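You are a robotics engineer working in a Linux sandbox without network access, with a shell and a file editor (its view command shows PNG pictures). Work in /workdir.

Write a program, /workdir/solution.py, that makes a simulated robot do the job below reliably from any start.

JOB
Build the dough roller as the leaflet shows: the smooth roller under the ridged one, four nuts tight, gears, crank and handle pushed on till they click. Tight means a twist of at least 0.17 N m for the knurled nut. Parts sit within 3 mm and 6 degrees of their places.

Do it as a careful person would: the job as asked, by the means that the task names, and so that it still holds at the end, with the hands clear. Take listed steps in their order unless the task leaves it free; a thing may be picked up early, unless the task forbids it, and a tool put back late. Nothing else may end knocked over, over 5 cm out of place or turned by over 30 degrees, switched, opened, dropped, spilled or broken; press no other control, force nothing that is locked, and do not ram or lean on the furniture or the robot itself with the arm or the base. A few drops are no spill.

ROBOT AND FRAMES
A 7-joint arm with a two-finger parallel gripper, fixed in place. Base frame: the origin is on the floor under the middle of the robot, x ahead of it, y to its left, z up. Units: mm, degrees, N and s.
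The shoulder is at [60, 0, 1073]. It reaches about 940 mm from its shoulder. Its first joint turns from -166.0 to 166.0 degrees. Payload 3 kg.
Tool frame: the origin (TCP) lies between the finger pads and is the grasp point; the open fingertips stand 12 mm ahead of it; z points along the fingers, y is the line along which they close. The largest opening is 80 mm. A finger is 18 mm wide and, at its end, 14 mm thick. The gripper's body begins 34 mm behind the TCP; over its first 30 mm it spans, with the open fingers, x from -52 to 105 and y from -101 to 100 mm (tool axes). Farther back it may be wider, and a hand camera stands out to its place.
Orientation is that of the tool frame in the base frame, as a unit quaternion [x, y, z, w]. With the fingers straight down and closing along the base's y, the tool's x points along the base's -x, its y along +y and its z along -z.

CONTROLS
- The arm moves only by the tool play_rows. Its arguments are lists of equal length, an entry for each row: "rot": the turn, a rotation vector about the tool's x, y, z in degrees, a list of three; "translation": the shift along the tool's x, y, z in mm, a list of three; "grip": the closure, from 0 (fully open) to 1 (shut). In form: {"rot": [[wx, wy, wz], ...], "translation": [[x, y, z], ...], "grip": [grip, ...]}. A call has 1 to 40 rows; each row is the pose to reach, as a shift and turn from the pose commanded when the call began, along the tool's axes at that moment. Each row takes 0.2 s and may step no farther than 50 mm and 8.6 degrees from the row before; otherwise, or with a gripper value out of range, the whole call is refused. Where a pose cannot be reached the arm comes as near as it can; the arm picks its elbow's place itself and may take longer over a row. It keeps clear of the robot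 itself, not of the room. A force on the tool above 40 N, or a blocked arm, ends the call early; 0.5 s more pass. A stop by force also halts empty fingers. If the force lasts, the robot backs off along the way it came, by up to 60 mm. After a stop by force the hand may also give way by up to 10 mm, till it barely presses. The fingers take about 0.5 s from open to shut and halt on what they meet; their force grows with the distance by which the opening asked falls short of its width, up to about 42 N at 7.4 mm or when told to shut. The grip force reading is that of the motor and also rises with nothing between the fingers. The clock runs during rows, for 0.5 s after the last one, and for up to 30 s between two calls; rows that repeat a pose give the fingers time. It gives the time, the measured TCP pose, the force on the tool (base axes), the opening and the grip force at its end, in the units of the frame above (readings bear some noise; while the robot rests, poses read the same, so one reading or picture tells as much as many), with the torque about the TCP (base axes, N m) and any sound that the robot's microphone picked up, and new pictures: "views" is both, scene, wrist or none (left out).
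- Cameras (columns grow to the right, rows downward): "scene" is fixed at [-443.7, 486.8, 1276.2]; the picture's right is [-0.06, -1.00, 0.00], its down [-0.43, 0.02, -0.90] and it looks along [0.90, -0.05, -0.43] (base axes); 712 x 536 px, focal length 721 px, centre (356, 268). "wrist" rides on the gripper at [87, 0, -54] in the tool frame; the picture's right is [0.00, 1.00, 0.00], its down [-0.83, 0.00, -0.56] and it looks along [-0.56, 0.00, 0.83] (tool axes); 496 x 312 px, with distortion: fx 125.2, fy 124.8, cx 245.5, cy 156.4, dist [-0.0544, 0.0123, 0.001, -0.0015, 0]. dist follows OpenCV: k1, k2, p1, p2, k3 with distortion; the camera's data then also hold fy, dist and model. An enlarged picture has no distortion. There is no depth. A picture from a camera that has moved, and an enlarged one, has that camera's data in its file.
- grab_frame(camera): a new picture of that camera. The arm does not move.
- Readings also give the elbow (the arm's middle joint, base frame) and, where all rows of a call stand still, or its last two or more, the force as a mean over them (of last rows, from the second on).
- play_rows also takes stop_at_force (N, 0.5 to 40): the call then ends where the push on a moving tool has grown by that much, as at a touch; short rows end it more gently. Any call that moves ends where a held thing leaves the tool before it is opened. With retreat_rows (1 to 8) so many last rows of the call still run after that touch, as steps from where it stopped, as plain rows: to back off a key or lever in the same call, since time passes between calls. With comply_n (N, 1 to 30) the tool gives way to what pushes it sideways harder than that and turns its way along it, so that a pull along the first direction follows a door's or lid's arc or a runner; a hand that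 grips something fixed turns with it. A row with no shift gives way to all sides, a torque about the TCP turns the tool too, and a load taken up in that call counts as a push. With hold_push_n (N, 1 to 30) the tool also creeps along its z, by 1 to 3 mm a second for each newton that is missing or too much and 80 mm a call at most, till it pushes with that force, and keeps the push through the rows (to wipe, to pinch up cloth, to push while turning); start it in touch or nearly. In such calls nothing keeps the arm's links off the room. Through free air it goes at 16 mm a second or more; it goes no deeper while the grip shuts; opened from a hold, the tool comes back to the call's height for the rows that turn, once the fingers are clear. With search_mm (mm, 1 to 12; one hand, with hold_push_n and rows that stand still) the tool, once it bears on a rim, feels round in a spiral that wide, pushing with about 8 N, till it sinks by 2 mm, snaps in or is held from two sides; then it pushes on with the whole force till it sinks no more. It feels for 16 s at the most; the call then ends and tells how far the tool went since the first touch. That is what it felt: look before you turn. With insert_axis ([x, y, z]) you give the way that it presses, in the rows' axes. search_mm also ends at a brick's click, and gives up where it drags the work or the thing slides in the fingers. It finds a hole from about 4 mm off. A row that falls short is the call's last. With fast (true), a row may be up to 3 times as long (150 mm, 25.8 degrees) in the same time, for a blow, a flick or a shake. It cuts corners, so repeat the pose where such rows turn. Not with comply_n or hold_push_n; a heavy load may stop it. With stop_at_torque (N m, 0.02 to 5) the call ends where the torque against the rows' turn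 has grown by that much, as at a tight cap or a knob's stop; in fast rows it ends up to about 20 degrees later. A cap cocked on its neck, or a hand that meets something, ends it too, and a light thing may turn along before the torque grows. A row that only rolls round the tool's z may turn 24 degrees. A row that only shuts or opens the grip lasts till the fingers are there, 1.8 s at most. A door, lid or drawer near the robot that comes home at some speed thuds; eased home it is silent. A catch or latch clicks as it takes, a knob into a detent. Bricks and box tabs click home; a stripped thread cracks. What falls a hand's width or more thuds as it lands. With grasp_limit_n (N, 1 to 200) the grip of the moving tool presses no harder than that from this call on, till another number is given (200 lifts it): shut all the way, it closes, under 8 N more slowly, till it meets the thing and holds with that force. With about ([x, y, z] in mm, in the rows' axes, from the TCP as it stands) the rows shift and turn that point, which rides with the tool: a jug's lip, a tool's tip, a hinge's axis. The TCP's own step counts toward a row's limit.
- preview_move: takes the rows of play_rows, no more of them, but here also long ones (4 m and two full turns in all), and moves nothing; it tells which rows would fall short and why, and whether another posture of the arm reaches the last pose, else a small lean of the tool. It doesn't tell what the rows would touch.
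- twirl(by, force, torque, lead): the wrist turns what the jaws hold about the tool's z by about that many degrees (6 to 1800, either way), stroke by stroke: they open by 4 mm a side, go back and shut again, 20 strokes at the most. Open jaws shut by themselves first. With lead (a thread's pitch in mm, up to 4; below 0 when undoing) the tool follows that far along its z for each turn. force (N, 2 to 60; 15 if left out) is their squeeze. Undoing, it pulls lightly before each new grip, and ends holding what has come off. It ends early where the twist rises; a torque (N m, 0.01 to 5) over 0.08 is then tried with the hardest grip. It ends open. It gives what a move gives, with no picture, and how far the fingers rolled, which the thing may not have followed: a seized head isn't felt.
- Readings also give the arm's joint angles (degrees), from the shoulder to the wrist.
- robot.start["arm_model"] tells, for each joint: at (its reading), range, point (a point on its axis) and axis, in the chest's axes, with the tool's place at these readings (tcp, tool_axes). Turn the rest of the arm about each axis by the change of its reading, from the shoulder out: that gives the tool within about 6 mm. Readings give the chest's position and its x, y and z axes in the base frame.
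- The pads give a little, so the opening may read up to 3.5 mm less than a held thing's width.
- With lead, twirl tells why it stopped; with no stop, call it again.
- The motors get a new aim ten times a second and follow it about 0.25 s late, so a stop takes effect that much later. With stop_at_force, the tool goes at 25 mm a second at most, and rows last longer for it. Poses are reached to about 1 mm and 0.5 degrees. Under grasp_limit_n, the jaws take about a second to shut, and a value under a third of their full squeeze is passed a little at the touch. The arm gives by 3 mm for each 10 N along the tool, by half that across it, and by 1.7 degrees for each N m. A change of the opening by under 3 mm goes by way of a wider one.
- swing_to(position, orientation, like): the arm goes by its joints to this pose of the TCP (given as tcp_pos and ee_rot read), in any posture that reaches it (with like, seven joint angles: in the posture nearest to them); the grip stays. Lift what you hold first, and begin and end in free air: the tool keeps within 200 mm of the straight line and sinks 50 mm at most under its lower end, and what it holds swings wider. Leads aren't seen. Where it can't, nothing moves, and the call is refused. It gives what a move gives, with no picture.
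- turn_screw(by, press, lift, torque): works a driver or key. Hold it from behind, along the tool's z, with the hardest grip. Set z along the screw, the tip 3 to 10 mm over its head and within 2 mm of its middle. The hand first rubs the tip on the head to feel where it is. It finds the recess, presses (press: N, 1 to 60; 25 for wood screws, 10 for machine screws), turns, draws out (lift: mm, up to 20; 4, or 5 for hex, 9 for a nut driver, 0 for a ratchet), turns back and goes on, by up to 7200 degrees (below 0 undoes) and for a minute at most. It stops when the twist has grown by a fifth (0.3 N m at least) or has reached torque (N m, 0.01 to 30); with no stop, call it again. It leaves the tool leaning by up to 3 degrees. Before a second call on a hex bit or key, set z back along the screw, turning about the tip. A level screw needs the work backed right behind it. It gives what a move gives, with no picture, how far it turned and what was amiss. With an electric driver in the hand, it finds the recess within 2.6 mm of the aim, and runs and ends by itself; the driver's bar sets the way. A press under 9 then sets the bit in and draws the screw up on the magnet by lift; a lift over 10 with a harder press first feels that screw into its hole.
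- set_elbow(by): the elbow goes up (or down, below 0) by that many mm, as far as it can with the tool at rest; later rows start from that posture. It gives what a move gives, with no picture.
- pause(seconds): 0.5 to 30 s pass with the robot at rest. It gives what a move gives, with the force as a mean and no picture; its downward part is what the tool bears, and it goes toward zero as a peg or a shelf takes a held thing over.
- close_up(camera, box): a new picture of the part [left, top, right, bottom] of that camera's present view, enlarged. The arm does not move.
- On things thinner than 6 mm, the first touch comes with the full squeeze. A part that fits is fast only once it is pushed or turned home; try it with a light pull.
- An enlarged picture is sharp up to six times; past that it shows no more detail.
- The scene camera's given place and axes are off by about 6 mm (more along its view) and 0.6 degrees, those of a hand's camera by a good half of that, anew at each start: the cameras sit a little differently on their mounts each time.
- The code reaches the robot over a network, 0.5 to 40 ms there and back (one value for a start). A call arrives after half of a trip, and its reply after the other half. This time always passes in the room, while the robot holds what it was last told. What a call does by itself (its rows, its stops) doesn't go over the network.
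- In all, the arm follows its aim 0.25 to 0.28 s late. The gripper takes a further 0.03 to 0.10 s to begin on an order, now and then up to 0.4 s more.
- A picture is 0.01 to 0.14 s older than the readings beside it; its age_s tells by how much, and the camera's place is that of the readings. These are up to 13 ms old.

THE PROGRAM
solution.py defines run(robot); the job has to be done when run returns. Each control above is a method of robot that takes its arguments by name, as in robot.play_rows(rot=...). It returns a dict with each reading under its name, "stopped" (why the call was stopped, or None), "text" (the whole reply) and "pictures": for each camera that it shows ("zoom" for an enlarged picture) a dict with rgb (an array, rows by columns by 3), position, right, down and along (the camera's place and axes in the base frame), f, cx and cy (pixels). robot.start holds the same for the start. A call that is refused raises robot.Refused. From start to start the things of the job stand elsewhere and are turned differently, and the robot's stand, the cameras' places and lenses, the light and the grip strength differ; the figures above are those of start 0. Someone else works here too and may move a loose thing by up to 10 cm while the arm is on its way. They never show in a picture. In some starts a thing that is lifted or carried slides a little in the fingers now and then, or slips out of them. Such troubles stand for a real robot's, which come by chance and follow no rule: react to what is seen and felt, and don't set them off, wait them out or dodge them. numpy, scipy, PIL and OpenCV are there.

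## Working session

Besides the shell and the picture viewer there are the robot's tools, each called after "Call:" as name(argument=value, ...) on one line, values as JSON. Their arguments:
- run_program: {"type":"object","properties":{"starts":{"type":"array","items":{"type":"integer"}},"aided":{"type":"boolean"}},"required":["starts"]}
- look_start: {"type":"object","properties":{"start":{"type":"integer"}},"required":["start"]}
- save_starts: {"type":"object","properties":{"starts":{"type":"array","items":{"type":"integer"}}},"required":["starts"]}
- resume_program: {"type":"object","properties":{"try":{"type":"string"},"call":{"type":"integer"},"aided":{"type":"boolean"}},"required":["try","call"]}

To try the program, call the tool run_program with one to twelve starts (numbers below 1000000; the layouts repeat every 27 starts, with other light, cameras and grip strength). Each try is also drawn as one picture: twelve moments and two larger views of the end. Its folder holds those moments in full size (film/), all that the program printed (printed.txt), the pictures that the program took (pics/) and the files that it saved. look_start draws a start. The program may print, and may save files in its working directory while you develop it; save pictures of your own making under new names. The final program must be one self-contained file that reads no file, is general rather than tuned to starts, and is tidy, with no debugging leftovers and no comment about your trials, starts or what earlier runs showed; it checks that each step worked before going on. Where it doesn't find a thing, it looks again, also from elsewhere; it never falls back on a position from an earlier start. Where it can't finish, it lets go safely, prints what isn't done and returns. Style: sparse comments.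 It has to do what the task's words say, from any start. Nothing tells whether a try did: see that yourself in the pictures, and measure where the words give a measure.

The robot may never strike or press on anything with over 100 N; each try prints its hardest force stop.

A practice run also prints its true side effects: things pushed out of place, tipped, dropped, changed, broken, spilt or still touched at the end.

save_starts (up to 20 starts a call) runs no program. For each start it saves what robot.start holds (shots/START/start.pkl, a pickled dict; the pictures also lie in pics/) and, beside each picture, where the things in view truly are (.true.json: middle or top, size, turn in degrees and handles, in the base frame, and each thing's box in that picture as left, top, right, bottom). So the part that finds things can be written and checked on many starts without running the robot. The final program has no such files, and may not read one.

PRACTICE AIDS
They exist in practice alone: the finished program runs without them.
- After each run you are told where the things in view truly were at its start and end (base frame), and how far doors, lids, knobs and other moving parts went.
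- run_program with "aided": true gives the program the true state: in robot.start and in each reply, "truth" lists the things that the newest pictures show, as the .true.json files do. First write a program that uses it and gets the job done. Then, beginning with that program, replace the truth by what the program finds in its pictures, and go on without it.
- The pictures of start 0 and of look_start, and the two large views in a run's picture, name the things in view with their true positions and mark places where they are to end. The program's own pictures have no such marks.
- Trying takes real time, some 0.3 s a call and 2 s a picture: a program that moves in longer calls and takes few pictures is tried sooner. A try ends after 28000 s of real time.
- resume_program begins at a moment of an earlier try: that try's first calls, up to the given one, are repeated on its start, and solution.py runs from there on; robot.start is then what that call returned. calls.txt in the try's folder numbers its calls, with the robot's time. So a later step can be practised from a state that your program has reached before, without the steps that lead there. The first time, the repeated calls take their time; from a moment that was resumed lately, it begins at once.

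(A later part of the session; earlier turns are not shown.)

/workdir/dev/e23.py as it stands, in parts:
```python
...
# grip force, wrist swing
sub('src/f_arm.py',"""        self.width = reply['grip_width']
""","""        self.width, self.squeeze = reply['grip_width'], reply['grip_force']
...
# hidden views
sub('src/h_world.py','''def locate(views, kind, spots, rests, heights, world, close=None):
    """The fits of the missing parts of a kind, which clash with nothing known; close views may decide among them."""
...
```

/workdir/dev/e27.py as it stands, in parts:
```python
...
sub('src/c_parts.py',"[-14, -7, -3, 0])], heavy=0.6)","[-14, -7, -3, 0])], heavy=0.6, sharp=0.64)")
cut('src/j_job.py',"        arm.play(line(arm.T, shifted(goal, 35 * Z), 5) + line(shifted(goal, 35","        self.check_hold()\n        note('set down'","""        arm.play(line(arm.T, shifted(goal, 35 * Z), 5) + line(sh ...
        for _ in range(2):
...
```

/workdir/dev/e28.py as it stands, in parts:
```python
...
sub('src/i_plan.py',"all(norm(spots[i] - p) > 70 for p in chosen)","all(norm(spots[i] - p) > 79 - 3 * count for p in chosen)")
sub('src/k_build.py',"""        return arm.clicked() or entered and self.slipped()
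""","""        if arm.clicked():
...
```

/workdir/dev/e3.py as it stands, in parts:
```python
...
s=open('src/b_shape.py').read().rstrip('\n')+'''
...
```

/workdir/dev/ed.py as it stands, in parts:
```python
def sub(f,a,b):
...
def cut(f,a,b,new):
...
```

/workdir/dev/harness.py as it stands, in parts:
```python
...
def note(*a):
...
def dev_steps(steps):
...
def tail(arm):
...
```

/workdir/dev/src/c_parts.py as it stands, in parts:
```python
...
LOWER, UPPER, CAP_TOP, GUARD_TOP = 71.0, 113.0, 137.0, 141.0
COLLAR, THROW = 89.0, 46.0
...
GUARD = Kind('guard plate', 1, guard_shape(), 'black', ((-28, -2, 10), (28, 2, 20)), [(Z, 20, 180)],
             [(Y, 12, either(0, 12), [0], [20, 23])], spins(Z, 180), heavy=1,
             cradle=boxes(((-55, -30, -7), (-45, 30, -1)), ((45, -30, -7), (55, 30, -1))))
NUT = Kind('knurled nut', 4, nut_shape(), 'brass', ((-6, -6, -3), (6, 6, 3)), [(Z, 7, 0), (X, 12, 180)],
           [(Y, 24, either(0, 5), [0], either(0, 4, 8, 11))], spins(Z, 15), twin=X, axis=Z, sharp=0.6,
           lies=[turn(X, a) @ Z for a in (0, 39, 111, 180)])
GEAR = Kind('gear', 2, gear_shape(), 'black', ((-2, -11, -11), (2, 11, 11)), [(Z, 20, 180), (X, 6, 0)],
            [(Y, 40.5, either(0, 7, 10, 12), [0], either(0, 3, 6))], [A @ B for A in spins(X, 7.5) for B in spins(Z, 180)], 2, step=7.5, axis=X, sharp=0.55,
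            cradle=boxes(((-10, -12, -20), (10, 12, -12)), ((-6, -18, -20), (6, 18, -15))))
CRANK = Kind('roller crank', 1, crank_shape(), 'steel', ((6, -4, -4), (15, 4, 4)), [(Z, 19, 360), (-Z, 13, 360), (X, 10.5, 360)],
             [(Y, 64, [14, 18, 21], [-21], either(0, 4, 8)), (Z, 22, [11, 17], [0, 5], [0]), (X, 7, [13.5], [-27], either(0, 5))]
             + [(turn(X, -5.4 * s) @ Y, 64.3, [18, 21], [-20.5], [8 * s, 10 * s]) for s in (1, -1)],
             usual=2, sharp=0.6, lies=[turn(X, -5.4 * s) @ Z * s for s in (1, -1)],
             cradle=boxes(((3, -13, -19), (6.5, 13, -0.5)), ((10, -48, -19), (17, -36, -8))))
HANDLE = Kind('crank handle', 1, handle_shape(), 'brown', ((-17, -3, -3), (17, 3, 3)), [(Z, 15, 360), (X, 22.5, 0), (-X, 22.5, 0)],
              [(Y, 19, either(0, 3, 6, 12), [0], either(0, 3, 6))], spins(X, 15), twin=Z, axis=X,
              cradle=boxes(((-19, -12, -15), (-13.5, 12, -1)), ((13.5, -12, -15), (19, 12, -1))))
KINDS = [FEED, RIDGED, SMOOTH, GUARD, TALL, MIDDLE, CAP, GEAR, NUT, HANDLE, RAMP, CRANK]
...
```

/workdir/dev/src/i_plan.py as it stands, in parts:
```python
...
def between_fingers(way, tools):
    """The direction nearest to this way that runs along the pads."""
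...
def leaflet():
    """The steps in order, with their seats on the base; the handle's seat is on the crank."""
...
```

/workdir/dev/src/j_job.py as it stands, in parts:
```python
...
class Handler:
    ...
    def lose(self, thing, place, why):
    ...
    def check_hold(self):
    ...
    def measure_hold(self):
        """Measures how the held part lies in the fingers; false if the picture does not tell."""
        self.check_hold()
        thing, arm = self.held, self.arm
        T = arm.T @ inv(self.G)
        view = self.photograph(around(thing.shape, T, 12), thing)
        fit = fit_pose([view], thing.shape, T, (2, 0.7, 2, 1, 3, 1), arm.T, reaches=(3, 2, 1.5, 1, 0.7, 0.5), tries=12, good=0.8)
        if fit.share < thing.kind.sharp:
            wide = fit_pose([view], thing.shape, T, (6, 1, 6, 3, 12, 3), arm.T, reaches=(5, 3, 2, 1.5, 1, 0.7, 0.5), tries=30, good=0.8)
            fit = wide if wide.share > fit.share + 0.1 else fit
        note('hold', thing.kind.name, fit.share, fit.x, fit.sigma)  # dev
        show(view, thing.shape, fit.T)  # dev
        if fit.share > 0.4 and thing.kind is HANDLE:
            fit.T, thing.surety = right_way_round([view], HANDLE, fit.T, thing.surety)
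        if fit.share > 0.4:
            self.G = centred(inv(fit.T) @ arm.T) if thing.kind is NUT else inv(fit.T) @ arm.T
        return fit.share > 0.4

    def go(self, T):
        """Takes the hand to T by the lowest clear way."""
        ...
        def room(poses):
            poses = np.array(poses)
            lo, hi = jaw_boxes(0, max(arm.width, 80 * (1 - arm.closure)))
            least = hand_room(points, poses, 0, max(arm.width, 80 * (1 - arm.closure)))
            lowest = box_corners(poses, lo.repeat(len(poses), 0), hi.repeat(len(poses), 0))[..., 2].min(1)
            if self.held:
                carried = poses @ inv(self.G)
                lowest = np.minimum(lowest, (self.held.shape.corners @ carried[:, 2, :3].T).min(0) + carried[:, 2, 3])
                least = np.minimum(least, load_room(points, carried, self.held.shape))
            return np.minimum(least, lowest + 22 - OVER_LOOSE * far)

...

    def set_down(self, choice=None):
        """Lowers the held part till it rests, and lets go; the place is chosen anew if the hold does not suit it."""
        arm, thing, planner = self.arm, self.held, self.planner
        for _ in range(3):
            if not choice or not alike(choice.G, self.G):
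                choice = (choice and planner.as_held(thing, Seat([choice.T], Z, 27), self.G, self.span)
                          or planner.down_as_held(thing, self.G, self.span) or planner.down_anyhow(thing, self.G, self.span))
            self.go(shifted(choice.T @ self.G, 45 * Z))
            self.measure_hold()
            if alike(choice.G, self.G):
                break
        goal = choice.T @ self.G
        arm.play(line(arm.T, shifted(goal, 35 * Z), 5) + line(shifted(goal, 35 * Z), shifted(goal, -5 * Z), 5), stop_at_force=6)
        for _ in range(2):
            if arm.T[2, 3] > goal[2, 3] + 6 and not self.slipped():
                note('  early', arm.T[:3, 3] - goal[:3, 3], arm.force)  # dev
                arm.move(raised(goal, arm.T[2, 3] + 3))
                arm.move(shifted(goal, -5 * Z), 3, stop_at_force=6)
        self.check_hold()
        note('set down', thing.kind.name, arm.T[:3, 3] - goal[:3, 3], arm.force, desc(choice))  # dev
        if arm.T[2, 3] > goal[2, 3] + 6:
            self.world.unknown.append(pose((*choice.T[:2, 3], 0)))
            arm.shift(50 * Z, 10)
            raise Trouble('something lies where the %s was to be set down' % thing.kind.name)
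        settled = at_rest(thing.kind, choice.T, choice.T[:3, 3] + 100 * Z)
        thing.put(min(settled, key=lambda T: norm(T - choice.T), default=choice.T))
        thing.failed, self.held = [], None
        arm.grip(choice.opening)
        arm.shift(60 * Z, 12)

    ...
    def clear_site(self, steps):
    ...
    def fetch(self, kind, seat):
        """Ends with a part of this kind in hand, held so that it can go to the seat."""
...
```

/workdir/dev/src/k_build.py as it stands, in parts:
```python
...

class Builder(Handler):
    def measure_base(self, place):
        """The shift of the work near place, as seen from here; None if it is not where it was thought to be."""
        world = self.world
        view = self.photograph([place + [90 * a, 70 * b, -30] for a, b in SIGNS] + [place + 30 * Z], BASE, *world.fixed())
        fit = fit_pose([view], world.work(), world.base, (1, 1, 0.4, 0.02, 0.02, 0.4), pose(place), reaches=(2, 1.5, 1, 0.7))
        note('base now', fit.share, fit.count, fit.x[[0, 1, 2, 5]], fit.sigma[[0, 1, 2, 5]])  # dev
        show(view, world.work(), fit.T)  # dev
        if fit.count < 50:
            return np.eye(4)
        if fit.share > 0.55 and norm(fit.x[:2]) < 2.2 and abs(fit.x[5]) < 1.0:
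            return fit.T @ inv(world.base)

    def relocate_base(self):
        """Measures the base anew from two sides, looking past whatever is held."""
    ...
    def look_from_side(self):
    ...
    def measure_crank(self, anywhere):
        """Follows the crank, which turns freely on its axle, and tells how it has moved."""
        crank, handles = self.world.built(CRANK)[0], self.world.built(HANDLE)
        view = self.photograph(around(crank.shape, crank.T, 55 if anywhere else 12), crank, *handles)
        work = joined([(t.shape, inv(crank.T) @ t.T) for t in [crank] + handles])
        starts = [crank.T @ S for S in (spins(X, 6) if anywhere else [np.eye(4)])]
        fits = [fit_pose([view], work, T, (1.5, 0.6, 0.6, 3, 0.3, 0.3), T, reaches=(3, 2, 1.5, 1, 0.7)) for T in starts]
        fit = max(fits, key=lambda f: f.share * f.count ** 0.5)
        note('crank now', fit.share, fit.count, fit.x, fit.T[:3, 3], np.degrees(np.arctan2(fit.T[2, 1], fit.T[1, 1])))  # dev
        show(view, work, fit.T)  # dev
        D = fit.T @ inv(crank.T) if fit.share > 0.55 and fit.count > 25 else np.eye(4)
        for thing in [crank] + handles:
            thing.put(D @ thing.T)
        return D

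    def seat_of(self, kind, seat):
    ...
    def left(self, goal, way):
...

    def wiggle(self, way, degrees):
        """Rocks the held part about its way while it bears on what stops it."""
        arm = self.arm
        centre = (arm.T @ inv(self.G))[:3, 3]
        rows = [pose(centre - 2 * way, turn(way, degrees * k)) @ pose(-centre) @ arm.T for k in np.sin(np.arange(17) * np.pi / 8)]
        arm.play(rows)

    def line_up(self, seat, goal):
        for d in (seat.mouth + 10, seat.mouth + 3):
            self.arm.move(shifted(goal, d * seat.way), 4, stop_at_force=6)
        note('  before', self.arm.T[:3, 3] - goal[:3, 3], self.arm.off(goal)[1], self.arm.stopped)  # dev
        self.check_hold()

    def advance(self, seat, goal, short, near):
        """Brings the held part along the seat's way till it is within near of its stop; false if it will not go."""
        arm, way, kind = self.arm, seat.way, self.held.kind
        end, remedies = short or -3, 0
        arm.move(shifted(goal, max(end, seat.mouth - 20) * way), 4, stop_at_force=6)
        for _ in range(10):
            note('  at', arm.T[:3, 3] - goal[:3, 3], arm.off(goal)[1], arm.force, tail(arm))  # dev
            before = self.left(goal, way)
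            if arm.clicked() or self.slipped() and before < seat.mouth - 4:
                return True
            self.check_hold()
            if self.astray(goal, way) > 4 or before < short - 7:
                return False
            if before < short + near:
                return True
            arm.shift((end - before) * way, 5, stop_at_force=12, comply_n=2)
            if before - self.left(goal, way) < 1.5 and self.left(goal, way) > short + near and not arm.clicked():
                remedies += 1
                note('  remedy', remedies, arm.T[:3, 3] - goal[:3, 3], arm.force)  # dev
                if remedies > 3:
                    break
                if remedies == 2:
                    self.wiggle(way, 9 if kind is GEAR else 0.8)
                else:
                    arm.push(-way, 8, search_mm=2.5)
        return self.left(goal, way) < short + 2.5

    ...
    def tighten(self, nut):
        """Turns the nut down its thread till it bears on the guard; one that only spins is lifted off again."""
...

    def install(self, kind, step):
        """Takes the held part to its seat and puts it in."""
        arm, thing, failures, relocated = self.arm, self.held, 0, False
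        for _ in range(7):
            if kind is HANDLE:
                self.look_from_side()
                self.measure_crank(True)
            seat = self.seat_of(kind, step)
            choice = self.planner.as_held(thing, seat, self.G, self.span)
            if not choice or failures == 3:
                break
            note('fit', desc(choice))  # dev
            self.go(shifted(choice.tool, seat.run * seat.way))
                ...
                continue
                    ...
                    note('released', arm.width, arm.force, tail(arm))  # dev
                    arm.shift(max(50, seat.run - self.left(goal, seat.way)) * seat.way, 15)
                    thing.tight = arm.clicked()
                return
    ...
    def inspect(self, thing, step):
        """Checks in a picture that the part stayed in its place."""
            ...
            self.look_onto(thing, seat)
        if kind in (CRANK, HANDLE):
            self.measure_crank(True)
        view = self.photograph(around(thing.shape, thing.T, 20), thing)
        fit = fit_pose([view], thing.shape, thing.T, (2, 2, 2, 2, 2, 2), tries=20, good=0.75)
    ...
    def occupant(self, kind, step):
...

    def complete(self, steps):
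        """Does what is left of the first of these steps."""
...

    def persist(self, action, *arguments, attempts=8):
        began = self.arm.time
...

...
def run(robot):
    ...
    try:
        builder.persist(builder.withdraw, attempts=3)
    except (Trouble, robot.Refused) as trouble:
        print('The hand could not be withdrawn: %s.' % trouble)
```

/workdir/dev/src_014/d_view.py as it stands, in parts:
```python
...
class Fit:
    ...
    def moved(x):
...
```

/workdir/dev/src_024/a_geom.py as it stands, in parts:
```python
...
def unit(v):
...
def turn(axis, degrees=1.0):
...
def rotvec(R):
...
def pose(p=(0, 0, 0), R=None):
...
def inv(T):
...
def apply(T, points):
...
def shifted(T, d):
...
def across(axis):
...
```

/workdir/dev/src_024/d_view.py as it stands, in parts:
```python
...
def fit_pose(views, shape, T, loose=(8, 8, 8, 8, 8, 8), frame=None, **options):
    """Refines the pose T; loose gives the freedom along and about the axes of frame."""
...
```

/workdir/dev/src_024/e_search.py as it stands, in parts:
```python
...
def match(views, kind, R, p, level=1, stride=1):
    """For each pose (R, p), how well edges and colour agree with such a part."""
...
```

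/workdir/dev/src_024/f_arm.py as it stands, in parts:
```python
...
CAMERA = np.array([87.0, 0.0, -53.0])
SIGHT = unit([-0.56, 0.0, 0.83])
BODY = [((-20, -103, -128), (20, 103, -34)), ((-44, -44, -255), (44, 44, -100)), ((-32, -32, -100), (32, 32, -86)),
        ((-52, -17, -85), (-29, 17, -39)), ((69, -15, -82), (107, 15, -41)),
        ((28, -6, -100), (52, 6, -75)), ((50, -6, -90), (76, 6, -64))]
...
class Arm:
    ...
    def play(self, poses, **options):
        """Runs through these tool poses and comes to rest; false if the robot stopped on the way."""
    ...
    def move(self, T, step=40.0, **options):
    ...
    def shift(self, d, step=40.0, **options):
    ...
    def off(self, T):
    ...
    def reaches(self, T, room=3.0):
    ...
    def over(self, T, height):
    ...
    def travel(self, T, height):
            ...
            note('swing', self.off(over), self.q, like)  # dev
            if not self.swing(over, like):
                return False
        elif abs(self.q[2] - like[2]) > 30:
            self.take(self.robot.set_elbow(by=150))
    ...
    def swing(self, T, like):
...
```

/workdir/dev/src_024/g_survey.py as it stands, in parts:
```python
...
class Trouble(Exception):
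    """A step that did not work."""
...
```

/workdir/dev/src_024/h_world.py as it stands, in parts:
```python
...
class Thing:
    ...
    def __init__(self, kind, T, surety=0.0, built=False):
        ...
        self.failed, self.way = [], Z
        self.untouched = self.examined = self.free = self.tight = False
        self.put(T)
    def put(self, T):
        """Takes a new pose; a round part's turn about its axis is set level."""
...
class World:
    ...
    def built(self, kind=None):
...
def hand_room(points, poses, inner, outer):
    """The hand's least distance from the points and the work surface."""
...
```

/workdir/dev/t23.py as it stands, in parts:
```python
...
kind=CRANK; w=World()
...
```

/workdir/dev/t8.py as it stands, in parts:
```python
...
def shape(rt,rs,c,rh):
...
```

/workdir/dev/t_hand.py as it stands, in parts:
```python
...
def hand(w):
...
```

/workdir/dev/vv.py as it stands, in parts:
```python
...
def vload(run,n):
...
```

```bash
cd /workdir/dev; sed -n '/^def best_fit/,/^def fit_pose/p' src/d_view.py; cat > t51.py <<'E'
from vv import *
import re,time
def cases(run):
    for l in open(f'/workdir/runs/{run}/log.txt'):
        m=re.match(r'\[(\d+) .*\] hold (gear|crank handle|knurled nut|roller crank) ([0-9.]+)',l)
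        if m: yield int(m[1]),m[2],float(m[3])
K={k.name:k for k in KINDS}
for run in sys.argv[1:]:
  for n,name,sh in cases(run):
    v,T=vload(run,n); kind=K[name]; A=v.hand[0]
    t=time.time()
    C=pose(apply(T,kind.shape.middle),A[:3,:3])
    fs=[fit_pose([v],kind.shape,C@pose(R=turn(Y,a))@inv(C)@T,(3,0.7,3,1,5,1),A,reaches=(3,2,1.5,1,0.7,0.5)) for a in (0,-12,12,-24,24)]
    b=max(fs,key=lambda f:f.share)
    print(run[-2:],n,name,sh,np.array([f.share for f in fs]),'%.0f'%(rotvec(b.T@inv(T))@A[:3,1]), '<<<' if b.share>max(sh,fs[0].share)+0.05 else '')
E
python t51.py 024_start32 024_start73 024_start31
```

```text
def best_fit(terms, loose, tries=0, good=0.88, **options):
    """Fits from further starting points while too few of the edges are found."""
    loose, dice = np.asarray(loose, float), np.random.default_rng(0)
    best = fit_edges(terms, loose, **options)
    for k in range(tries):
        if best.share > good:
            break
        kick = dice.normal(size=len(loose)) * loose
        x0 = best.x + kick * (dice.random(len(loose)) < 0.4) if k % 2 else kick * 0.8
        fit = fit_edges(terms, loose, x0=x0, **options)
        best = max(best, fit, key=lambda f: f.share - 0.004 * ((f.x / loose) ** 2).sum())
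    return best


def fit_pose(views, shape, T, loose=(8, 8, 8, 8, 8, 8), frame=None, **options):
32 298 knurled nut 0.99 [0.97 0.95 0.98 0.9  0.95] 1 
32 301 knurled nut 0.98 [0.99 0.98 0.99 0.49 0.38] -0 
32 417 knurled nut 1.0 [0.99 0.99 1.   0.22 0.95] 0 
32 420 knurled nut 0.99 [0.99 0.99 0.99 0.26 0.96] 0 
32 468 knurled nut 0.94 [0.96 0.95 0.98 0.15 0.21] 0 
32 471 knurled nut 1.0 [1.   0.99 0.99 0.37 0.19] -0 
32 482 knurled nut 0.99 [0.98 0.98 0.99 0.2  0.31] 0 
32 485 knurled nut 0.99 [0.99 0.99 1.   0.27 0.28] 0 
32 569 knurled nut 0.92 [0.96 0.82 0.85 0.48 0.67] 1 
32 572 knurled nut 0.85 [0.84 0.68 0.79 0.36 0.39] 0 
32 574 knurled nut 0.88 [0.88 0.78 0.8  0.37 0.38] 0 
32 585 knurled nut 0.99 [0.99 0.98 0.99 0.3  0.98] 0 
32 588 knurled nut 0.99 [0.98 0.98 0.99 0.36 0.93] 0 
32 697 gear 0.77 [0.75 0.75 0.74 0.13 0.33] 0 
32 700 gear 0.72 [0.72 0.71 0.73 0.26 0.31] 1 
32 719 gear 0.76 [0.77 0.58 0.68 0.4  0.3 ] -0 
32 722 gear 0.79 [0.81 0.68 0.73 0.42 0.26] 0 
32 734 gear 0.58 [0.48 0.46 0.43 0.41 0.45] -2 
32 749 gear 0.59 [0.65 0.45 0.41 0.41 0.47] 1 
32 760 gear 0.64 [0.53 0.54 0.65 0.43 0.66] 24 
32 769 gear 0.6 [0.57 0.44 0.69 0.33 0.44] 12 <<<
32 780 gear 0.7 [0.7  0.41 0.73 0.42 0.38] 13 
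32 796 gear 0.73 [0.7  0.54 0.72 0.49 0.29] 12 
32 807 gear 0.66 [0.48 0.52 0.37 0.43 0.39] -12 
32 834 gear 0.76 [0.78 0.7  0.53 0.49 0.41] 0 
32 837 gear 0.81 [0.82 0.75 0.58 0.46 0.63] 1 
32 856 roller crank 0.92 [0.92 0.93 0.93 0.93 0.49] -0 
32 859 roller crank 0.87 [0.87 0.87 0.7  0.62 0.44] 0 
32 870 roller crank 0.93 [0.93 0.93 0.93 0.47 0.32] -0 
32 873 roller crank 0.96 [0.96 0.96 0.96 0.45 0.28] -0 
32 892 crank handle 0.84 [0.84 0.78 0.84 0.2  0.14] 0 
32 897 crank handle 0.83 [0.83 0.6  0.83 0.37 0.32] 1 
73 62 knurled nut 1.0 [1.   1.   1.   0.84 0.2 ] 0 
73 65 knurled nut 1.0 [1.   0.99 1.   0.79 0.82] 0 
73 356 knurled nut 1.0 [1.   1.   1.   0.32 0.25] 0 
73 359 knurled nut 1.0 [1.   1.   1.   0.29 0.31] 0 
73 582 knurled nut 0.99 [0.99 0.99 1.   0.16 0.79] 1 
73 585 knurled nut 0.99 [0.98 0.98 0.99 0.3  0.3 ] 0 
73 819 knurled nut 0.98 [0.99 0.98 0.98 0.28 0.72] -0 
73 822 knurled nut 0.99 [0.99 0.98 0.99 0.98 0.72] -0 
73 832 knurled nut 0.99 [0.99 0.99 0.99 0.33 0.68] 0 
73 835 knurled nut 1.0 [0.99 0.99 0.99 0.21 0.86] 0 
73 1121 knurled nut 0.98 [0.98 0.97 0.98 0.27 0.99] 1 
73 1124 knurled nut 0.99 [0.99 0.98 0.99 0.22 0.74] 0 
73 1155 knurled nut 0.85 [0.85 0.83 0.85 0.54 0.34] -0 
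73 1160 knurled nut 0.9 [0.9  0.82 0.88 0.56 0.34] -0 
73 1171 knurled nut 0.93 [0.97 0.88 0.88 0.52 0.43] -1 
73 1173 knurled nut 0.8 [0.82 0.76 0.79 0.23 0.46] -0 
73 1183 knurled nut 0.93 [0.93 0.92 0.93 0.2  0.74] 0 
73 1186 knurled nut 0.98 [0.99 0.98 0.99 0.92 0.67] 0 
73 1194 knurled nut 0.96 [0.99 0.98 0.99 0.83 0.74] 0 
73 1203 knurled nut 0.93 [0.96 0.95 0.96 0.19 0.28] 0 
73 1214 knurled nut 0.93 [0.76 0.75 0.79 0.26 0.43] 5 
73 1216 knurled nut 1.0 [1.   0.71 0.34 0.29 0.42] -0 
73 1226 knurled nut 0.95 [0.95 0.86 0.86 0.34 0.37] -0 
73 1228 knurled nut 0.96 [0.96 0.82 0.87 0.22 0.37] 0 
73 1238 knurled nut 0.88 [0.87 0.85 0.87 0.24 0.24] -0 
73 1242 knurled nut 0.99 [0.98 0.97 0.99 0.89 0.74] 1 
73 1474 gear 0.78 [0.77 0.74 0.72 0.37 0.33] 0 
73 1477 gear 0.79 [0.76 0.72 0.72 0.41 0.24] -0 
73 1498 gear 0.74 [0.75 0.57 0.65 0.4  0.29] -0 
73 1501 gear 0.77 [0.76 0.54 0.7  0.48 0.63] 0 
73 1519 roller crank 0.82 [0.87 0.86 0.74 0.44 0.37] 0 
73 1522 roller crank 0.86 [0.86 0.79 0.78 0.48 0.56] 0 
73 1541 crank handle 0.85 [0.87 0.75 0.82 0.37 0.33] -0 
73 1546 crank handle 0.87 [0.86 0.74 0.82 0.51 0.42] 0 
31 295 knurled nut 0.94 [0.97 0.93 0.95 0.71 0.5 ] -0 
31 298 knurled nut 0.97 [0.98 0.97 0.97 0.81 0.74] -0 
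31 358 knurled nut 0.99 [0.99 0.99 0.99 0.82 0.45] -1 
31 361 knurled nut 0.99 [1.   1.   1.   0.3  0.49] -0 
31 425 knurled nut 0.99 [0.99 0.99 0.99 0.91 0.16] 0 
31 428 knurled nut 0.98 [0.97 0.97 0.98 0.4  0.13] 0 
31 505 knurled nut 0.98 [0.99 0.91 0.87 0.55 0.57] 0 
31 509 knurled nut 0.96 [0.96 0.87 0.81 0.52 0.44] -0 
31 521 knurled nut 1.0 [1.   1.   0.99 0.91 0.8 ] -0 
31 524 knurled nut 0.99 [0.99 0.99 0.99 0.91 0.8 ] 1 
31 593 gear 0.75 [0.73 0.73 0.72 0.33 0.4 ] 0 
31 596 gear 0.75 [0.75 0.74 0.75 0.39 0.3 ] 0 
31 616 gear 0.72 [0.74 0.55 0.57 0.51 0.34] -0 
31 619 gear 0.76 [0.77 0.63 0.69 0.51 0.65] 0 
31 637 roller crank 0.92 [0.92 0.92 0.92 0.46 0.34] -0 
31 640 roller crank 0.97 [0.97 0.97 0.97 0.53 0.38] -0 
31 661 crank handle 0.81 [0.81 0.76 0.86 0.29 0.63] 3 <<<
31 666 crank handle 0.8 [0.86 0.69 0.83 0.15 0.3 ] 1 
```

```bash
cd /workdir/dev; ./F 024_start73 1060 1245 165 | grep -v " go \|elbow\|at grasp\|gripped" | awk '{k=$2$3$4$5$6$7$8$9; if(k!=p)print; p=k}' | head -70; cat harness.py | sed -n '/def probe/,/^def [a-z]*(/p' | head -20
```

```text
1060 placed knurled nut 0.90 75 0.81 [0.21 -0.51 -0.6] [-0.26 0.38 -0.] [75.21 -27.51 147.4]
1060 STEP knurled nut
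1060 plan knurled nut False 24.00 [5. 0. 11.] c3.9 tilt35 lean(+0.4 -0.4) spin-45 z22 op39 sh0 | c1.7 tilt30 lean(-0.4 -0.2) spin30 z18 op39 sh0 |
1064 look knurled nut 0.06 0.00 moved [6.14 -15.59 -1.47] [-17.37 -17.63 0.41]
1064 TROUBLE the knurled nut is not where it was
1067 found knurled nut 0.77 0.55 [-410.21 -283.15 -0.24] [1. 0.09 0.]
1076 examined knurled nut () None None
1103 found knurled nut 1.34 0.81 [150.28 -20.69 7.06] [-0. 0. 1.]
1113 found knurled nut 1.49 0.86 [150.56 -19.81 6.84] [0. -0. 1.]
1113 found knurled nut 1.50 0.86 [150.55 -19.81 6.84] [0. 0. -1.]
1113 examined knurled nut (0.86 0.86) [0.29 0.88 -0.22] [0. -0. 1.]
1113 plan knurled nut False 24.00 [-5. 0. 11.] c1.4 tilt0 lean(+0.0 -0.0) spin-165 z18 op39 sh0 | c0.2 tilt0 lean(+0.0 +0.0) spin15 z18 op39 sh0 |
1116 look knurled nut 0.84 0.81 moved [0.08 0.53 0.18] [0.01 -0.01 0.]
1116 plan knurled nut False 24.00 [-5. 0. 11.] c1.0 tilt0 lean(+0.0 +0.0) spin-165 z18 op39 sh0 | c0.2 tilt0 lean(+0.0 +0.0) spin15 z18 op39 sh0 |
1121 hold knurled nut 0.98 [-1.28 -0.82 -0.25 0.05 0.64 0.14] [0.66 0.17 0.51 0.75 0.76 0.99]
1124 hold knurled nut 0.99 [-1.06 0.42 0.45 -0.19 1. -0.09] [0.69 0.19 0.56 0.8 0.8 0.99]
1125 set down knurled nut [0.15 -0.57 -0.47] [-0.21 -0.63 1.6] c0.2 tilt0 lean(+0.0 +0.0) spin15 z18 op39 sh0 |
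1127 plan knurled nut True 24.00 [0. 0. 8.] c1.3 tilt0 lean(+0.0 +0.0) spin15 z15 op39 sh0 | c1.6 tilt0 lean(+0.0 +0.0) spin-15 z156 op30 sh0 |
1129 look knurled nut 0.77 0.91 moved [-1.13 -0.79 0.02] [-0.01 0.01 0.]
1129 plan knurled nut True 24.00 [0. 0. 8.] c1.3 tilt0 lean(-0.0 -0.0) spin15 z15 op39 sh0 | c1.6 tilt0 lean(+0.0 +0.0) spin-15 z156 op30 sh0 |
1134 TROUBLE the knurled nut slipped out
1137 found knurled nut 1.63 1.00 [209.19 -53.72 11.62] [0.99 -0.17 0.]
1147 found knurled nut 1.52 0.91 [209.22 -53.17 9.38] [-1. 0. -0.02]
1147 found knurled nut 1.53 0.92 [209.24 -53.16 9.36] [-0.83 0.55 0.01]
1147 examined knurled nut (0.91 0.92) [0.02 0.55 -2.24] [-1. -0. 0.02]
1147 plan knurled nut False 24.00 [5. 0. -8.] c0.8 tilt1 lean(-0.0 +0.0) spin-24 z16 op39 sh0 | c3.3 tilt21 lean(+0.3 -0.3) spin-45 z21 op39 sh0 |
1150 look knurled nut 0.61 0.91 moved [-0.19 -0.09 0.35] [-0.41 -0.93 0.43]
1150 plan knurled nut False 24.00 [5. 0. -8.] c1.4 tilt0 lean(+0.0 -0.0) spin-24 z17 op39 sh0 | c3.3 tilt21 lean(+0.3 -0.3) spin-45 z21 op39 sh0 |
1155 hold knurled nut 0.85 [-0.29 -0.06 0.03 0.01 -1.87 0.05] [0.58 0.24 0.53 0.99 1.01 0.83]
1160 hold knurled nut 0.90 [0.58 -0.01 0.05 -0. -0.03 0.13] [0.56 0.22 0.52 0.99 0.95 0.82]
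1161 set down knurled nut [-0.87 -0.23 -1.05] [-0. -0.85 0.4] c3.3 tilt21 lean(+0.3 -0.3) spin-45 z21 op39 sh0 |
1163 plan knurled nut False 24.00 [5. 0. 8.] c0.6 tilt0 lean(+0.0 -0.0) spin-45 z17 op39 sh0 | c4.8 tilt51 lean(+0.8 -0.0) spin180 z22 op39 sh0 |
1166 look knurled nut 0.72 0.91 moved [1.45 -2.83 -0.02] [-0.01 -0.02 -0.81]
1166 plan knurled nut False 24.00 [5. 0. 8.] c0.5 tilt0 lean(+0.0 -0.0) spin-46 z17 op39 sh0 | c4.8 tilt51 lean(+0.8 -0.0) spin180 z22 op39 sh0 |
1171 hold knurled nut 0.93 [-0.61 0.01 0.79 -0. -1.27 -0.02] [0.76 0.16 0.54 0.99 1.27 0.88]
1173 hold knurled nut 0.80 [-1.09 -0.72 -0.06 0.13 -0.6 0.17] [0.74 0.2 0.53 0.99 1.29 0.88]
1174 set down knurled nut [0.68 0.83 -2.02] [-0.35 0.5 0.9] c4.8 tilt51 lean(+0.8 -0.0) spin180 z22 op39 sh0 |
1176 plan knurled nut True 24.00 [0. 0. 8.] c1.3 tilt0 lean(+0.0 +0.0) spin180 z15 op39 sh0 | c1.6 tilt0 lean(+0.0 +0.0) spin-15 z156 op30 sh0 |
1178 look knurled nut 0.82 0.91 moved [-3.55 1.06 0.01] [-0. -0.02 -0.]
1178 plan knurled nut True 24.00 [0. 0. 8.] c1.3 tilt0 lean(+0.0 -0.0) spin180 z15 op39 sh0 | c1.6 tilt0 lean(+0.0 +0.0) spin-15 z156 op30 sh0 |
1183 hold knurled nut 0.93 [-1.46 -0.76 0.35 0.09 1.34 0.01] [0.79 0.17 0.59 0.85 0.87 1.]
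1183 fit c1.3 tilt0 lean(-0.0 -0.0) spin-180 z156 op28 sh0 |
1186 hold knurled nut 0.98 [-1.85 -0.94 -0.32 0.07 1.09 -0.] [0.78 0.14 0.57 0.83 0.84 1.]
1187 base now 0.86 677 [-0.15 -0.38 -0.14 0.06] [0.22 0.12 0.27 0.19]
1189 before [-0.57 0.35 17.67] 0.41 None
1190 nut at [0.07 0.27 11.97] [-0.28 0.71 -0.6] [0. 0. 8.01] TOUCH
1191 nut searched [0.93 -0.59 -0.73] [0.44 -0.33 3.35] the tool went since the first touch: [-0.1, -1.2, -0.3] | stopped in row 3: it sank and bears agai
1192 fit c1.6 tilt0 lean(-0.0 -0.0) spin-180 z156 op28 sh0 |
1194 hold knurled nut 0.96 [-1.7 -0.55 0.15 0.06 1.26 -0.] [0.8 0.14 0.57 0.83 0.83 1.]
1195 base now 0.86 679 [-0.11 -0.39 -0.21 0.01] [0.22 0.11 0.26 0.2]
1197 before [-0.53 -0.7 16.33] 0.40 None
1198 nut at [-0.88 0.36 12.73] [0.21 -0.07 -0.9] [0. 0. 8.12] TOUCH
1199 nut searched [0.47 -0.58 -0.27] [-0.17 -0.11 2.46] the tool went since the first touch: [0.5, -1.3, -13.0] | stopped in row 3: it sank and bears aga
1203 hold knurled nut 0.93 [-2.2 -0.72 -0.24 0.11 1.3 -0.] [0.81 0.16 0.59 0.85 0.88 1.]
1204 set down knurled nut [-0.26 -0.87 -0.18] [0.35 -1.2 1.4] c1.2 tilt0 lean(+0.0 -0.0) spin-180 z15 op28 sh0 |
1206 plan knurled nut False 24.00 [5. 0. -11.] c1.9 tilt30 lean(+0.0 +0.5) spin90 z18 op39 sh0 | c3.8 tilt39 lean(+0.6 -0.0) spin180 z22 op39 sh0 |
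1208 look knurled nut 0.77 0.91 moved [-0.71 -1.41 -0.07] [-0.03 0. 0.]
1208 plan knurled nut False 24.00 [5. 0. -11.] c1.9 tilt30 lean(-0.1 +0.5) spin103 z18 op39 sh0 | c3.8 tilt39 lean(+0.6 -0.0) spin180 z22 op39 sh0 |
1214 hold knurled nut 0.93 [-0.1 -0.47 0.13 -0.07 -0.5 0.13] [0.96 0.33 0.89 0.84 1.82 0.94]
1216 hold knurled nut 1.00 [-0.93 -0.15 -0.09 0.01 -0.59 0.02] [0.97 0.42 0.89 0.89 1.9 0.95]
1217 set down knurled nut [0.97 -0.25 -0.98] [0.42 0.42 -0.6] c3.8 tilt39 lean(+0.6 -0.0) spin180 z22 op39 sh0 |
1219 plan knurled nut False 24.00 [5. 0. 8.] c0.5 tilt0 lean(+0.0 +0.0) spin180 z17 op39 sh0 | c4.8 tilt51 lean(-0.8 +0.0) spin-0 z22 op39 sh0 |
1221 look knurled nut 0.68 0.91 moved [0.78 2.17 -0.03] [0.01 0.02 1.19]
1221 plan knurled nut False 24.00 [5. 0. 8.] c0.5 tilt0 lean(-0.0 -0.0) spin-179 z17 op39 sh0 | c4.8 tilt51 lean(-0.8 +0.0) spin-0 z22 op39 sh0 |
1226 hold knurled nut 0.95 [-1.02 -0.7 0.22 0.14 -1.45 0.05] [0.77 0.18 0.53 0.99 1.22 0.89]
1228 hold knurled nut 0.96 [-1.07 0.26 -0.32 -0.05 -0.74 -0.06] [0.74 0.19 0.49 0.99 1.05 0.88]
1229 set down knurled nut [0.16 -0.38 -2.01] [1.41 -0.28 1.4] c4.8 tilt51 lean(-0.8 +0.0) spin-0 z22 op39 sh0 |
1231 plan knurled nut True 24.00 [0. 0. 8.] c1.4 tilt0 lean(+0.0 +0.0) spin15 z15 op39 sh0 | c1.6 tilt0 lean(+0.0 +0.0) spin180 z156 op30 sh0 |
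1233 look knurled nut 0.82 0.91 moved [5.17 -0.33 0.01] [-0. 0.01 -0.]
1233 plan knurled nut True 24.00 [0. 0. 8.] c1.3 tilt0 lean(-0.0 -0.0) spin15 z15 op39 sh0 | c1.6 tilt0 lean(+0.0 +0.0) spin180 z156 op30 sh0 |
def probe(b, nut):
    if not DEV.get('probe') or not DEV['probe'].pop(0):
        return
    arm = b.arm
    arm.roll(max(0 - arm.q[6], 0))
    arm.grip(0)
    q0, out, ws = arm.q[6], [], []
    for k in range(16):
        arm.roll(-3)
        out.append(arm.twist(5))
        ws.append(arm.width)
    note('PROBE undo', arm.q[6] - q0, np.array(out), np.array(ws))
    arm.grip(34)
    nut.tight = b.bears_twist()
    if not nut.tight:
        raise Trouble('PROBE left it loose')
```

```bash
cd /workdir/runs; grep "crank now" 01[68]_*/log.txt 02*/log.txt | sed -E 's/\/log.txt:\[[0-9 ]*\] crank now//' | awk '$2<0.72{print $1,$2,$3}' | tr '\n' ';'; echo; grep -c "crank now" 02*/log.txt | awk -F: '{s+=$2}END{print s}'; cd /workdir/dev; cat harness.py | head -120; cat build.py
```

```text
020_start29 0.33 152;020_start7 0.68 24;023_start23 0.71 32;023_start29 0.32 171;024_start26 0.48 179;024_start26 0.35 177;024_start26 0.00 0;024_start26 0.38 159;024_start26 0.00 0;024_start26 0.37 157;024_start26 0.38 158;024_start26 0.11 38;024_start26 0.35 175;024_start26 0.19 56;024_start26 0.39 158;024_start26 0.13 55;024_start26 0.36 175;024_start26 0.09 50;024_start26 0.39 158;024_start26 0.41 159;024_start26 0.16 35;024_start26 0.38 159;024_start26 0.15 56;024_start26 0.38 157;024_start26 0.11 52;024_start26 0.38 158;024_start26 0.13 51;024_start26 0.40 138;024_start26 0.38 159;024_start26 0.11 37;024_start26 0.38 161;024_start26 0.13 51;024_start26 0.42 146;024_start26 0.11 42;024_start26 0.35 175;024_start39 0.71 23;024_start43 0.69 47;
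137
# ---- development harness (not part of the final program)
import pickle, time, traceback, os
np.set_printoptions(precision=2, suppress=True, linewidth=200)
_state = {'time': 0.0, 'calls': 0, 'pics': 0, 'truth': {}, 't0': time.time()}


def _fmt(a):
    if isinstance(a, (float, np.floating)):
        return '%.2f' % a
    if isinstance(a, (tuple, list)):
        return '(' + ' '.join(map(_fmt, a)) + ')'
    return str(a)


def note(*a):
    with open('log.txt', 'a') as f:
        f.write('[%d %.0f %.0f] ' % (_state['calls'], _state['time'], time.time() - _state['t0']) + ' '.join(map(_fmt, a)) + '\n')


def keep(name, thing):
    with open(name + '.pkl', 'wb') as f:
        pickle.dump(_plain(thing), f)


def _plain(t):
    if isinstance(t, View):
        return {'view': {k: v for k, v in t.__dict__.items() if k in ('rgb', 'height', 'width', 'given', 'focal', 'centre', 'dist', 'T', 'eye', 'to_camera', 'hand', 'cast')}}
    if isinstance(t, (list, tuple)):
        return [_plain(a) for a in t]
    if isinstance(t, dict):
        return {k: _plain(v) for k, v in t.items()}
    return t


class Recorder:
    def __init__(self, robot):
        self._robot = robot
        self.start, self.Refused = robot.start, robot.Refused
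        _state['start_truth'] = robot.start.get('truth')

    def __getattr__(self, name):
        def call(**kw):
            r = getattr(self._robot, name)(**kw)
            _state['calls'] += 1
            _state['time'] = r.get('time_s', _state['time'])
            if r.get('truth'):
                _state['truth'] = r['truth']
            with open('texts.txt', 'a') as f:
                short = {k: (v if k not in ('rot', 'translation', 'grip') else (len(v), np.round(v[-1], 2).tolist())) for k, v in kw.items()}
                f.write('#%d %s %s\n%s\n' % (_state['calls'], name, short, r.get('text', '')[:900] if name not in ('close_up', 'grab_frame') else ''))
            return r
        return call


DEV = {'variant': 0, 'skip': ()}


def dev_steps(steps):
    return [s for i, s in enumerate(steps) if i not in DEV['skip']]


def tail(arm):
    keys = ('time_s', 'tcp_pos', 'ee_rot', 'wrist_force', 'moment', 'grip_', 'joint', 'elbow', 'chest', 'mean force', 'stops so')
    return ' | '.join(l for l in arm.text.splitlines() if l and not l.startswith(keys))


def run(robot):
    try:
        configure(int(os.getcwd().split('start')[-1]))
        real_run(Recorder(robot))
    except Exception:
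        note(traceback.format_exc())
        print(traceback.format_exc()[-300:])


def desc(c):
    if not c: return 'None'
    t = c.tool
    return 'c%.1f tilt%.0f lean(%+.1f %+.1f) spin%.0f z%.0f op%.0f sh%.0f |' % (c.cost, angle(t[:3, 2], -Z), t[0, 2], t[1, 2], spin_of(t), t[2, 3], c.opening, c.short)


def show(view, shape, T, more=()):
    im = cv2.resize(np.ascontiguousarray(view.rgb[..., ::-1]), None, fx=2, fy=2, interpolation=cv2.INTER_CUBIC)
    for shape, T in [(shape, T), *more]:
        for u, v in (seen_edges(view, shape, view.to_camera @ T)[1] + .5) * 2 - .5:
            cv2.circle(im, (int(round(u * 8)), int(round(v * 8))), 12, (255, 0, 255), -1, cv2.LINE_AA, 3)
    cv2.imwrite('v%04d.jpg' % _state['calls'], im)
    keep('v%04d' % _state['calls'], dict(view=view, T=T, blockers=[(name_of(s), P, g) for s, P, g in view.blockers[1:]]))


def name_of(shape):
    names = {id(BASE): 'BASE', id(EASEL): 'EASEL', **{id(k.shape): k.name for k in KINDS}, **{id(k.cradle): k.name + '/c' for k in KINDS}}
    return names[id(shape)]


def spoil(kind, goal):
    s = DEV.pop('spoil', None) if kind is SMOOTH else None
    return pose(s[:3]) @ pose(goal[:3, 3], turn(Z, s[3])) @ pose(-goal[:3, 3]) @ goal if s else goal


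def probe(b, nut):
    if not DEV.get('probe') or not DEV['probe'].pop(0):
        return
    arm = b.arm
    arm.roll(max(0 - arm.q[6], 0))
    arm.grip(0)
    q0, out, ws = arm.q[6], [], []
    for k in range(16):
        arm.roll(-3)
        out.append(arm.twist(5))
        ws.append(arm.width)
    note('PROBE undo', arm.q[6] - q0, np.array(out), np.array(ws))
    arm.grip(34)
    nut.tight = b.bears_twist()
    if not nut.tight:
        raise Trouble('PROBE left it loose')
import glob,sys,re
src=''.join(open(f).read().rstrip('\n')+'\n\n\n' for f in sorted(glob.glob('/workdir/dev/src/*.py')))
if len(sys.argv)>1:
    src=src.replace('def run(robot)','def real_run(robot)')+open('/workdir/dev/harness.py').read()+'\n\n'+''.join(open(a).read()+'\n\n' for a in sys.argv[1:])
else:
    src=''.join(l for l in src.splitlines(True) if not l.rstrip().endswith('# dev')).rstrip('\n')+'\n'
compile(src,'solution.py','exec')
open('/workdir/solution.py','w').write(src); print(src.count('\n'),'lines')
```

```bash
cd /workdir/dev; python - <<'E'
from ed import *
k='src/k_build.py'
cut(k,"    def wiggle(self, way, degrees):","    def line_up(",'''    def wiggle(self, way, depth, degrees, radius=0.0):
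        """Rocks and circles the held part about its way while it bears on what stops it."""
        arm, rows = self.arm, []
        centre = (arm.T @ inv(self.G))[:3, 3]
        for k in np.linspace(0, 1, 33 if radius else 17):
            aside = radius * min(1, 8 * k, 8 - 8 * k) * turn(way, 1440 * k) @ across(way)[0]
            rows.append(pose(centre + aside - depth * way, turn(way, degrees * np.sin(2 * np.pi * k))) @ pose(-centre) @ arm.T)
        arm.play(rows)

''')
sub(k,"self.wiggle(way, 9 if kind is GEAR else 0.8)","self.wiggle(way, 2, 9 if kind is GEAR else 0.8)")
sub(k,'''        self.check_hold()
        return True

    def start_nut''','''        self.check_hold()
        return self.held.kind is not GUARD or self.settle_guard(goal)

    def settle_guard(self, goal):
        """Shuffles the plate under a light push, since a hole may hang where a rod's thread ends."""
        self.wiggle(Z, 0.3 * (5 - self.arm.force[2]), 1.0, 1.2)
        note('  settled', self.arm.T[:3, 3] - goal[:3, 3], self.arm.off(goal)[1], self.arm.force, tail(self.arm))  # dev
        self.check_hold()
        return self.left(goal, Z) < 0.5

    def start_nut''')
sub(k,'''"""Follows the crank, which turns freely on its axle, and tells how it has moved."""''','''"""Follows the crank, which turns freely on its axle, and tells how it has moved; None if it is not on its seat."""''')
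sub(k,'''        D = fit.T @ inv(crank.T) if fit.share > 0.55 and fit.count > 25 else np.eye(4)
        for thing in [crank] + handles:
            thing.put(D @ thing.T)
        return D
''','''        if fit.share < 0.52 and fit.count > 25:
            return None
        D = fit.T @ inv(crank.T) if fit.count > 25 else np.eye(4)
        for thing in [crank] + handles:
            thing.put(D @ thing.T)
        return D

    def check_crank(self):
        """A crank that has left its seat has to be put on anew, and so has its handle."""
        if self.measure_crank(True) is None:
            crank = self.world.built(CRANK)[0]
            crank.checked = crank.tight = False
            for handle in self.world.built(HANDLE):
                self.lose(handle, handle.middle, 'came loose with the crank')
            raise Trouble('the crank has come loose')
''')
sub(k,'''                self.look_from_side()
                self.measure_crank(True)
            seat =''','''                self.look_from_side()
                if self.measure_base(apply(self.world.base, (COLLAR, 0, LOWER))) is None:
                    self.relocate_base()
                    self.look_from_side()
                self.check_crank()
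            seat =''')
sub(k,'''        if kind in (CRANK, HANDLE):
            self.measure_crank(True)
''','''        if kind is CRANK:
            self.measure_crank(True)
        if kind is HANDLE:
            self.check_crank()
''')
sub(k,'''                    arm.shift(max(50, seat.run - self.left(goal, seat.way)) * seat.way, 15)
''','''                    arm.shift(self.way_off(thing, seat, goal), 15)
                    note('left', arm.T[:3, 3] - goal[:3, 3], arm.force, tail(arm))  # dev
''')
sub(k,'''    def install(self, kind, step):''','''    def way_off(self, thing, seat, goal):
        """The open hand's shift off a part; it leaves a pushed-on one upward where it can, so as not to draw it off."""
        arm, points = self.arm, self.world.points(thing)
        for slant in (0, 0.4, 1) if seat.way[2] < 0.5 else ():
            d = 45 * between_fingers(Z + slant * seat.way, arm.T)
            path = np.array([shifted(arm.T, k * d) for k in np.linspace(0, 1, 6)])
            room = hand_room(points, path, arm.width, arm.width)
            if room.min() > min(4, room[0] - 0.3) and arm.reaches(path):
                return d
        return max(50 * seat.way[2], seat.run - self.left(goal, seat.way)) * seat.way

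    def install(self, kind, step):''')
cut(k,"    def complete(self, steps):","    def persist(",'''    def remaining(self):
        """The steps from the first on that is not done and checked."""
        return list(itertools.dropwhile(lambda step: getattr(self.occupant(*step), 'checked', False), self.steps))

    def complete(self):
        """Does what is left of the next step."""
        steps = self.remaining()
        kind, step = steps[0]
        if self.held and self.held.kind is not kind:
            self.set_down()
        if not self.occupant(kind, step):
            if not self.held:
                self.clear_site(steps)
                self.fetch(kind, self.seat_of(kind, step))
            self.install(kind, step)
        thing = self.occupant(kind, step)
        if kind is NUT and not thing.tight:
            self.tighten(thing)
        self.inspect(thing, step)
        thing.checked = True

''')
sub(k,'''        if self.held:
            self.set_down()
        self.go(self.arm.over''','''        if self.held:
            self.set_down(wherever=True)
        self.go(self.arm.over''')
sub(k,'''class Builder(Handler):
''','''class Builder(Handler):
    def __init__(self, robot):
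        super().__init__(robot)
        self.steps = leaflet()
        self.steps = dev_steps(self.steps)  # dev

''')
cut(k,"def run(robot):","    try:\n        builder.persist(builder.withdraw",'''def run(robot):
    builder = Builder(robot)
    try:
        builder.persist(calibrate, builder.arm, attempts=3)
        builder.persist(builder.take_stock, attempts=2)
        for _ in range(len(builder.steps) + 4):
            if builder.remaining():
                note('STEP', builder.remaining()[0][0].name)  # dev
                builder.persist(builder.complete)
    except (Trouble, robot.Refused) as trouble:
        print('Stopped: %s.' % trouble)
    if builder.remaining():
        print('Not done: %s.' % ', '.join(kind.name for kind, _ in builder.remaining()))
''')
sub('src/h_world.py',"self.free = self.tight = False","self.free = self.tight = self.checked = False")
j='src/j_job.py'
sub(j,"def set_down(self, choice=None):","def set_down(self, choice=None, wherever=False):")
sub(j,"""        if arm.T[2, 3] > goal[2, 3] + 6:
            self.world""","""        if arm.T[2, 3] > goal[2, 3] + 6 and not wherever:
            self.world""")
sub(j,"arm.shift(60 * Z, 12)","arm.shift(60 * between_fingers(Z, arm.T), 12)")
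sub('src/f_arm.py',"""            if not self.swing(over, like):
                return False
""","""            self.move(self.over(self.T, SWING_HEIGHT), 30)
            if not self.swing(self.over(over, SWING_HEIGHT), like):
                return False
""")
sub('src/f_arm.py',"""SIGHT = unit([-0.56, 0.0, 0.83])
""","""SIGHT = unit([-0.56, 0.0, 0.83])
SWING_HEIGHT = 270.0
""")
E
sed -n '/def measure_crank/,/def seat_of/p' src/k_build.py; grep -n "def across" -A6 src/a_geom.py; grep -h "\] swing" /workdir/runs/02*/log.txt | cut -c1-150
```

```text
    def measure_crank(self, anywhere):
        """Follows the crank, which turns freely on its axle, and tells how it has moved; None if it is not on its seat."""
        crank, handles = self.world.built(CRANK)[0], self.world.built(HANDLE)
        view = self.photograph(around(crank.shape, crank.T, 55 if anywhere else 12), crank, *handles)
        work = joined([(t.shape, inv(crank.T) @ t.T) for t in [crank] + handles])
        starts = [crank.T @ S for S in (spins(X, 6) if anywhere else [np.eye(4)])]
        fits = [fit_pose([view], work, T, (1.5, 0.6, 0.6, 3, 0.3, 0.3), T, reaches=(3, 2, 1.5, 1, 0.7)) for T in starts]
        fit = max(fits, key=lambda f: f.share * f.count ** 0.5)
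        note('crank now', fit.share, fit.count, fit.x, fit.T[:3, 3], np.degrees(np.arctan2(fit.T[2, 1], fit.T[1, 1])))  # dev
        show(view, work, fit.T)  # dev
        if fit.share < 0.52 and fit.count > 25:
            return None
        D = fit.T @ inv(crank.T) if fit.count > 25 else np.eye(4)
        for thing in [crank] + handles:
            thing.put(D @ thing.T)
        return D

    def check_crank(self):
        """A crank that has left its seat has to be put on anew, and so has its handle."""
        if self.measure_crank(True) is None:
            crank = self.world.built(CRANK)[0]
            crank.checked = crank.tight = False
            for handle in self.world.built(HANDLE):
                self.lose(handle, handle.middle, 'came loose with the crank')
            raise Trouble('the crank has come loose')

    def seat_of(self, kind, seat):
84:def across(axis):
85-    a = unit(np.cross(axis, X if abs(axis[0]) < 0.9 else Y))
86-    return a, np.cross(axis, a)
87-
88-
[1412 2550 2797] swing (52.71 36.72) [ -80.6   87.9   44.     6.3  -11.8  106.1 -116.5] [ -67.54   39.57    0.01   81.79    0.05   58.63 -112.44]
```

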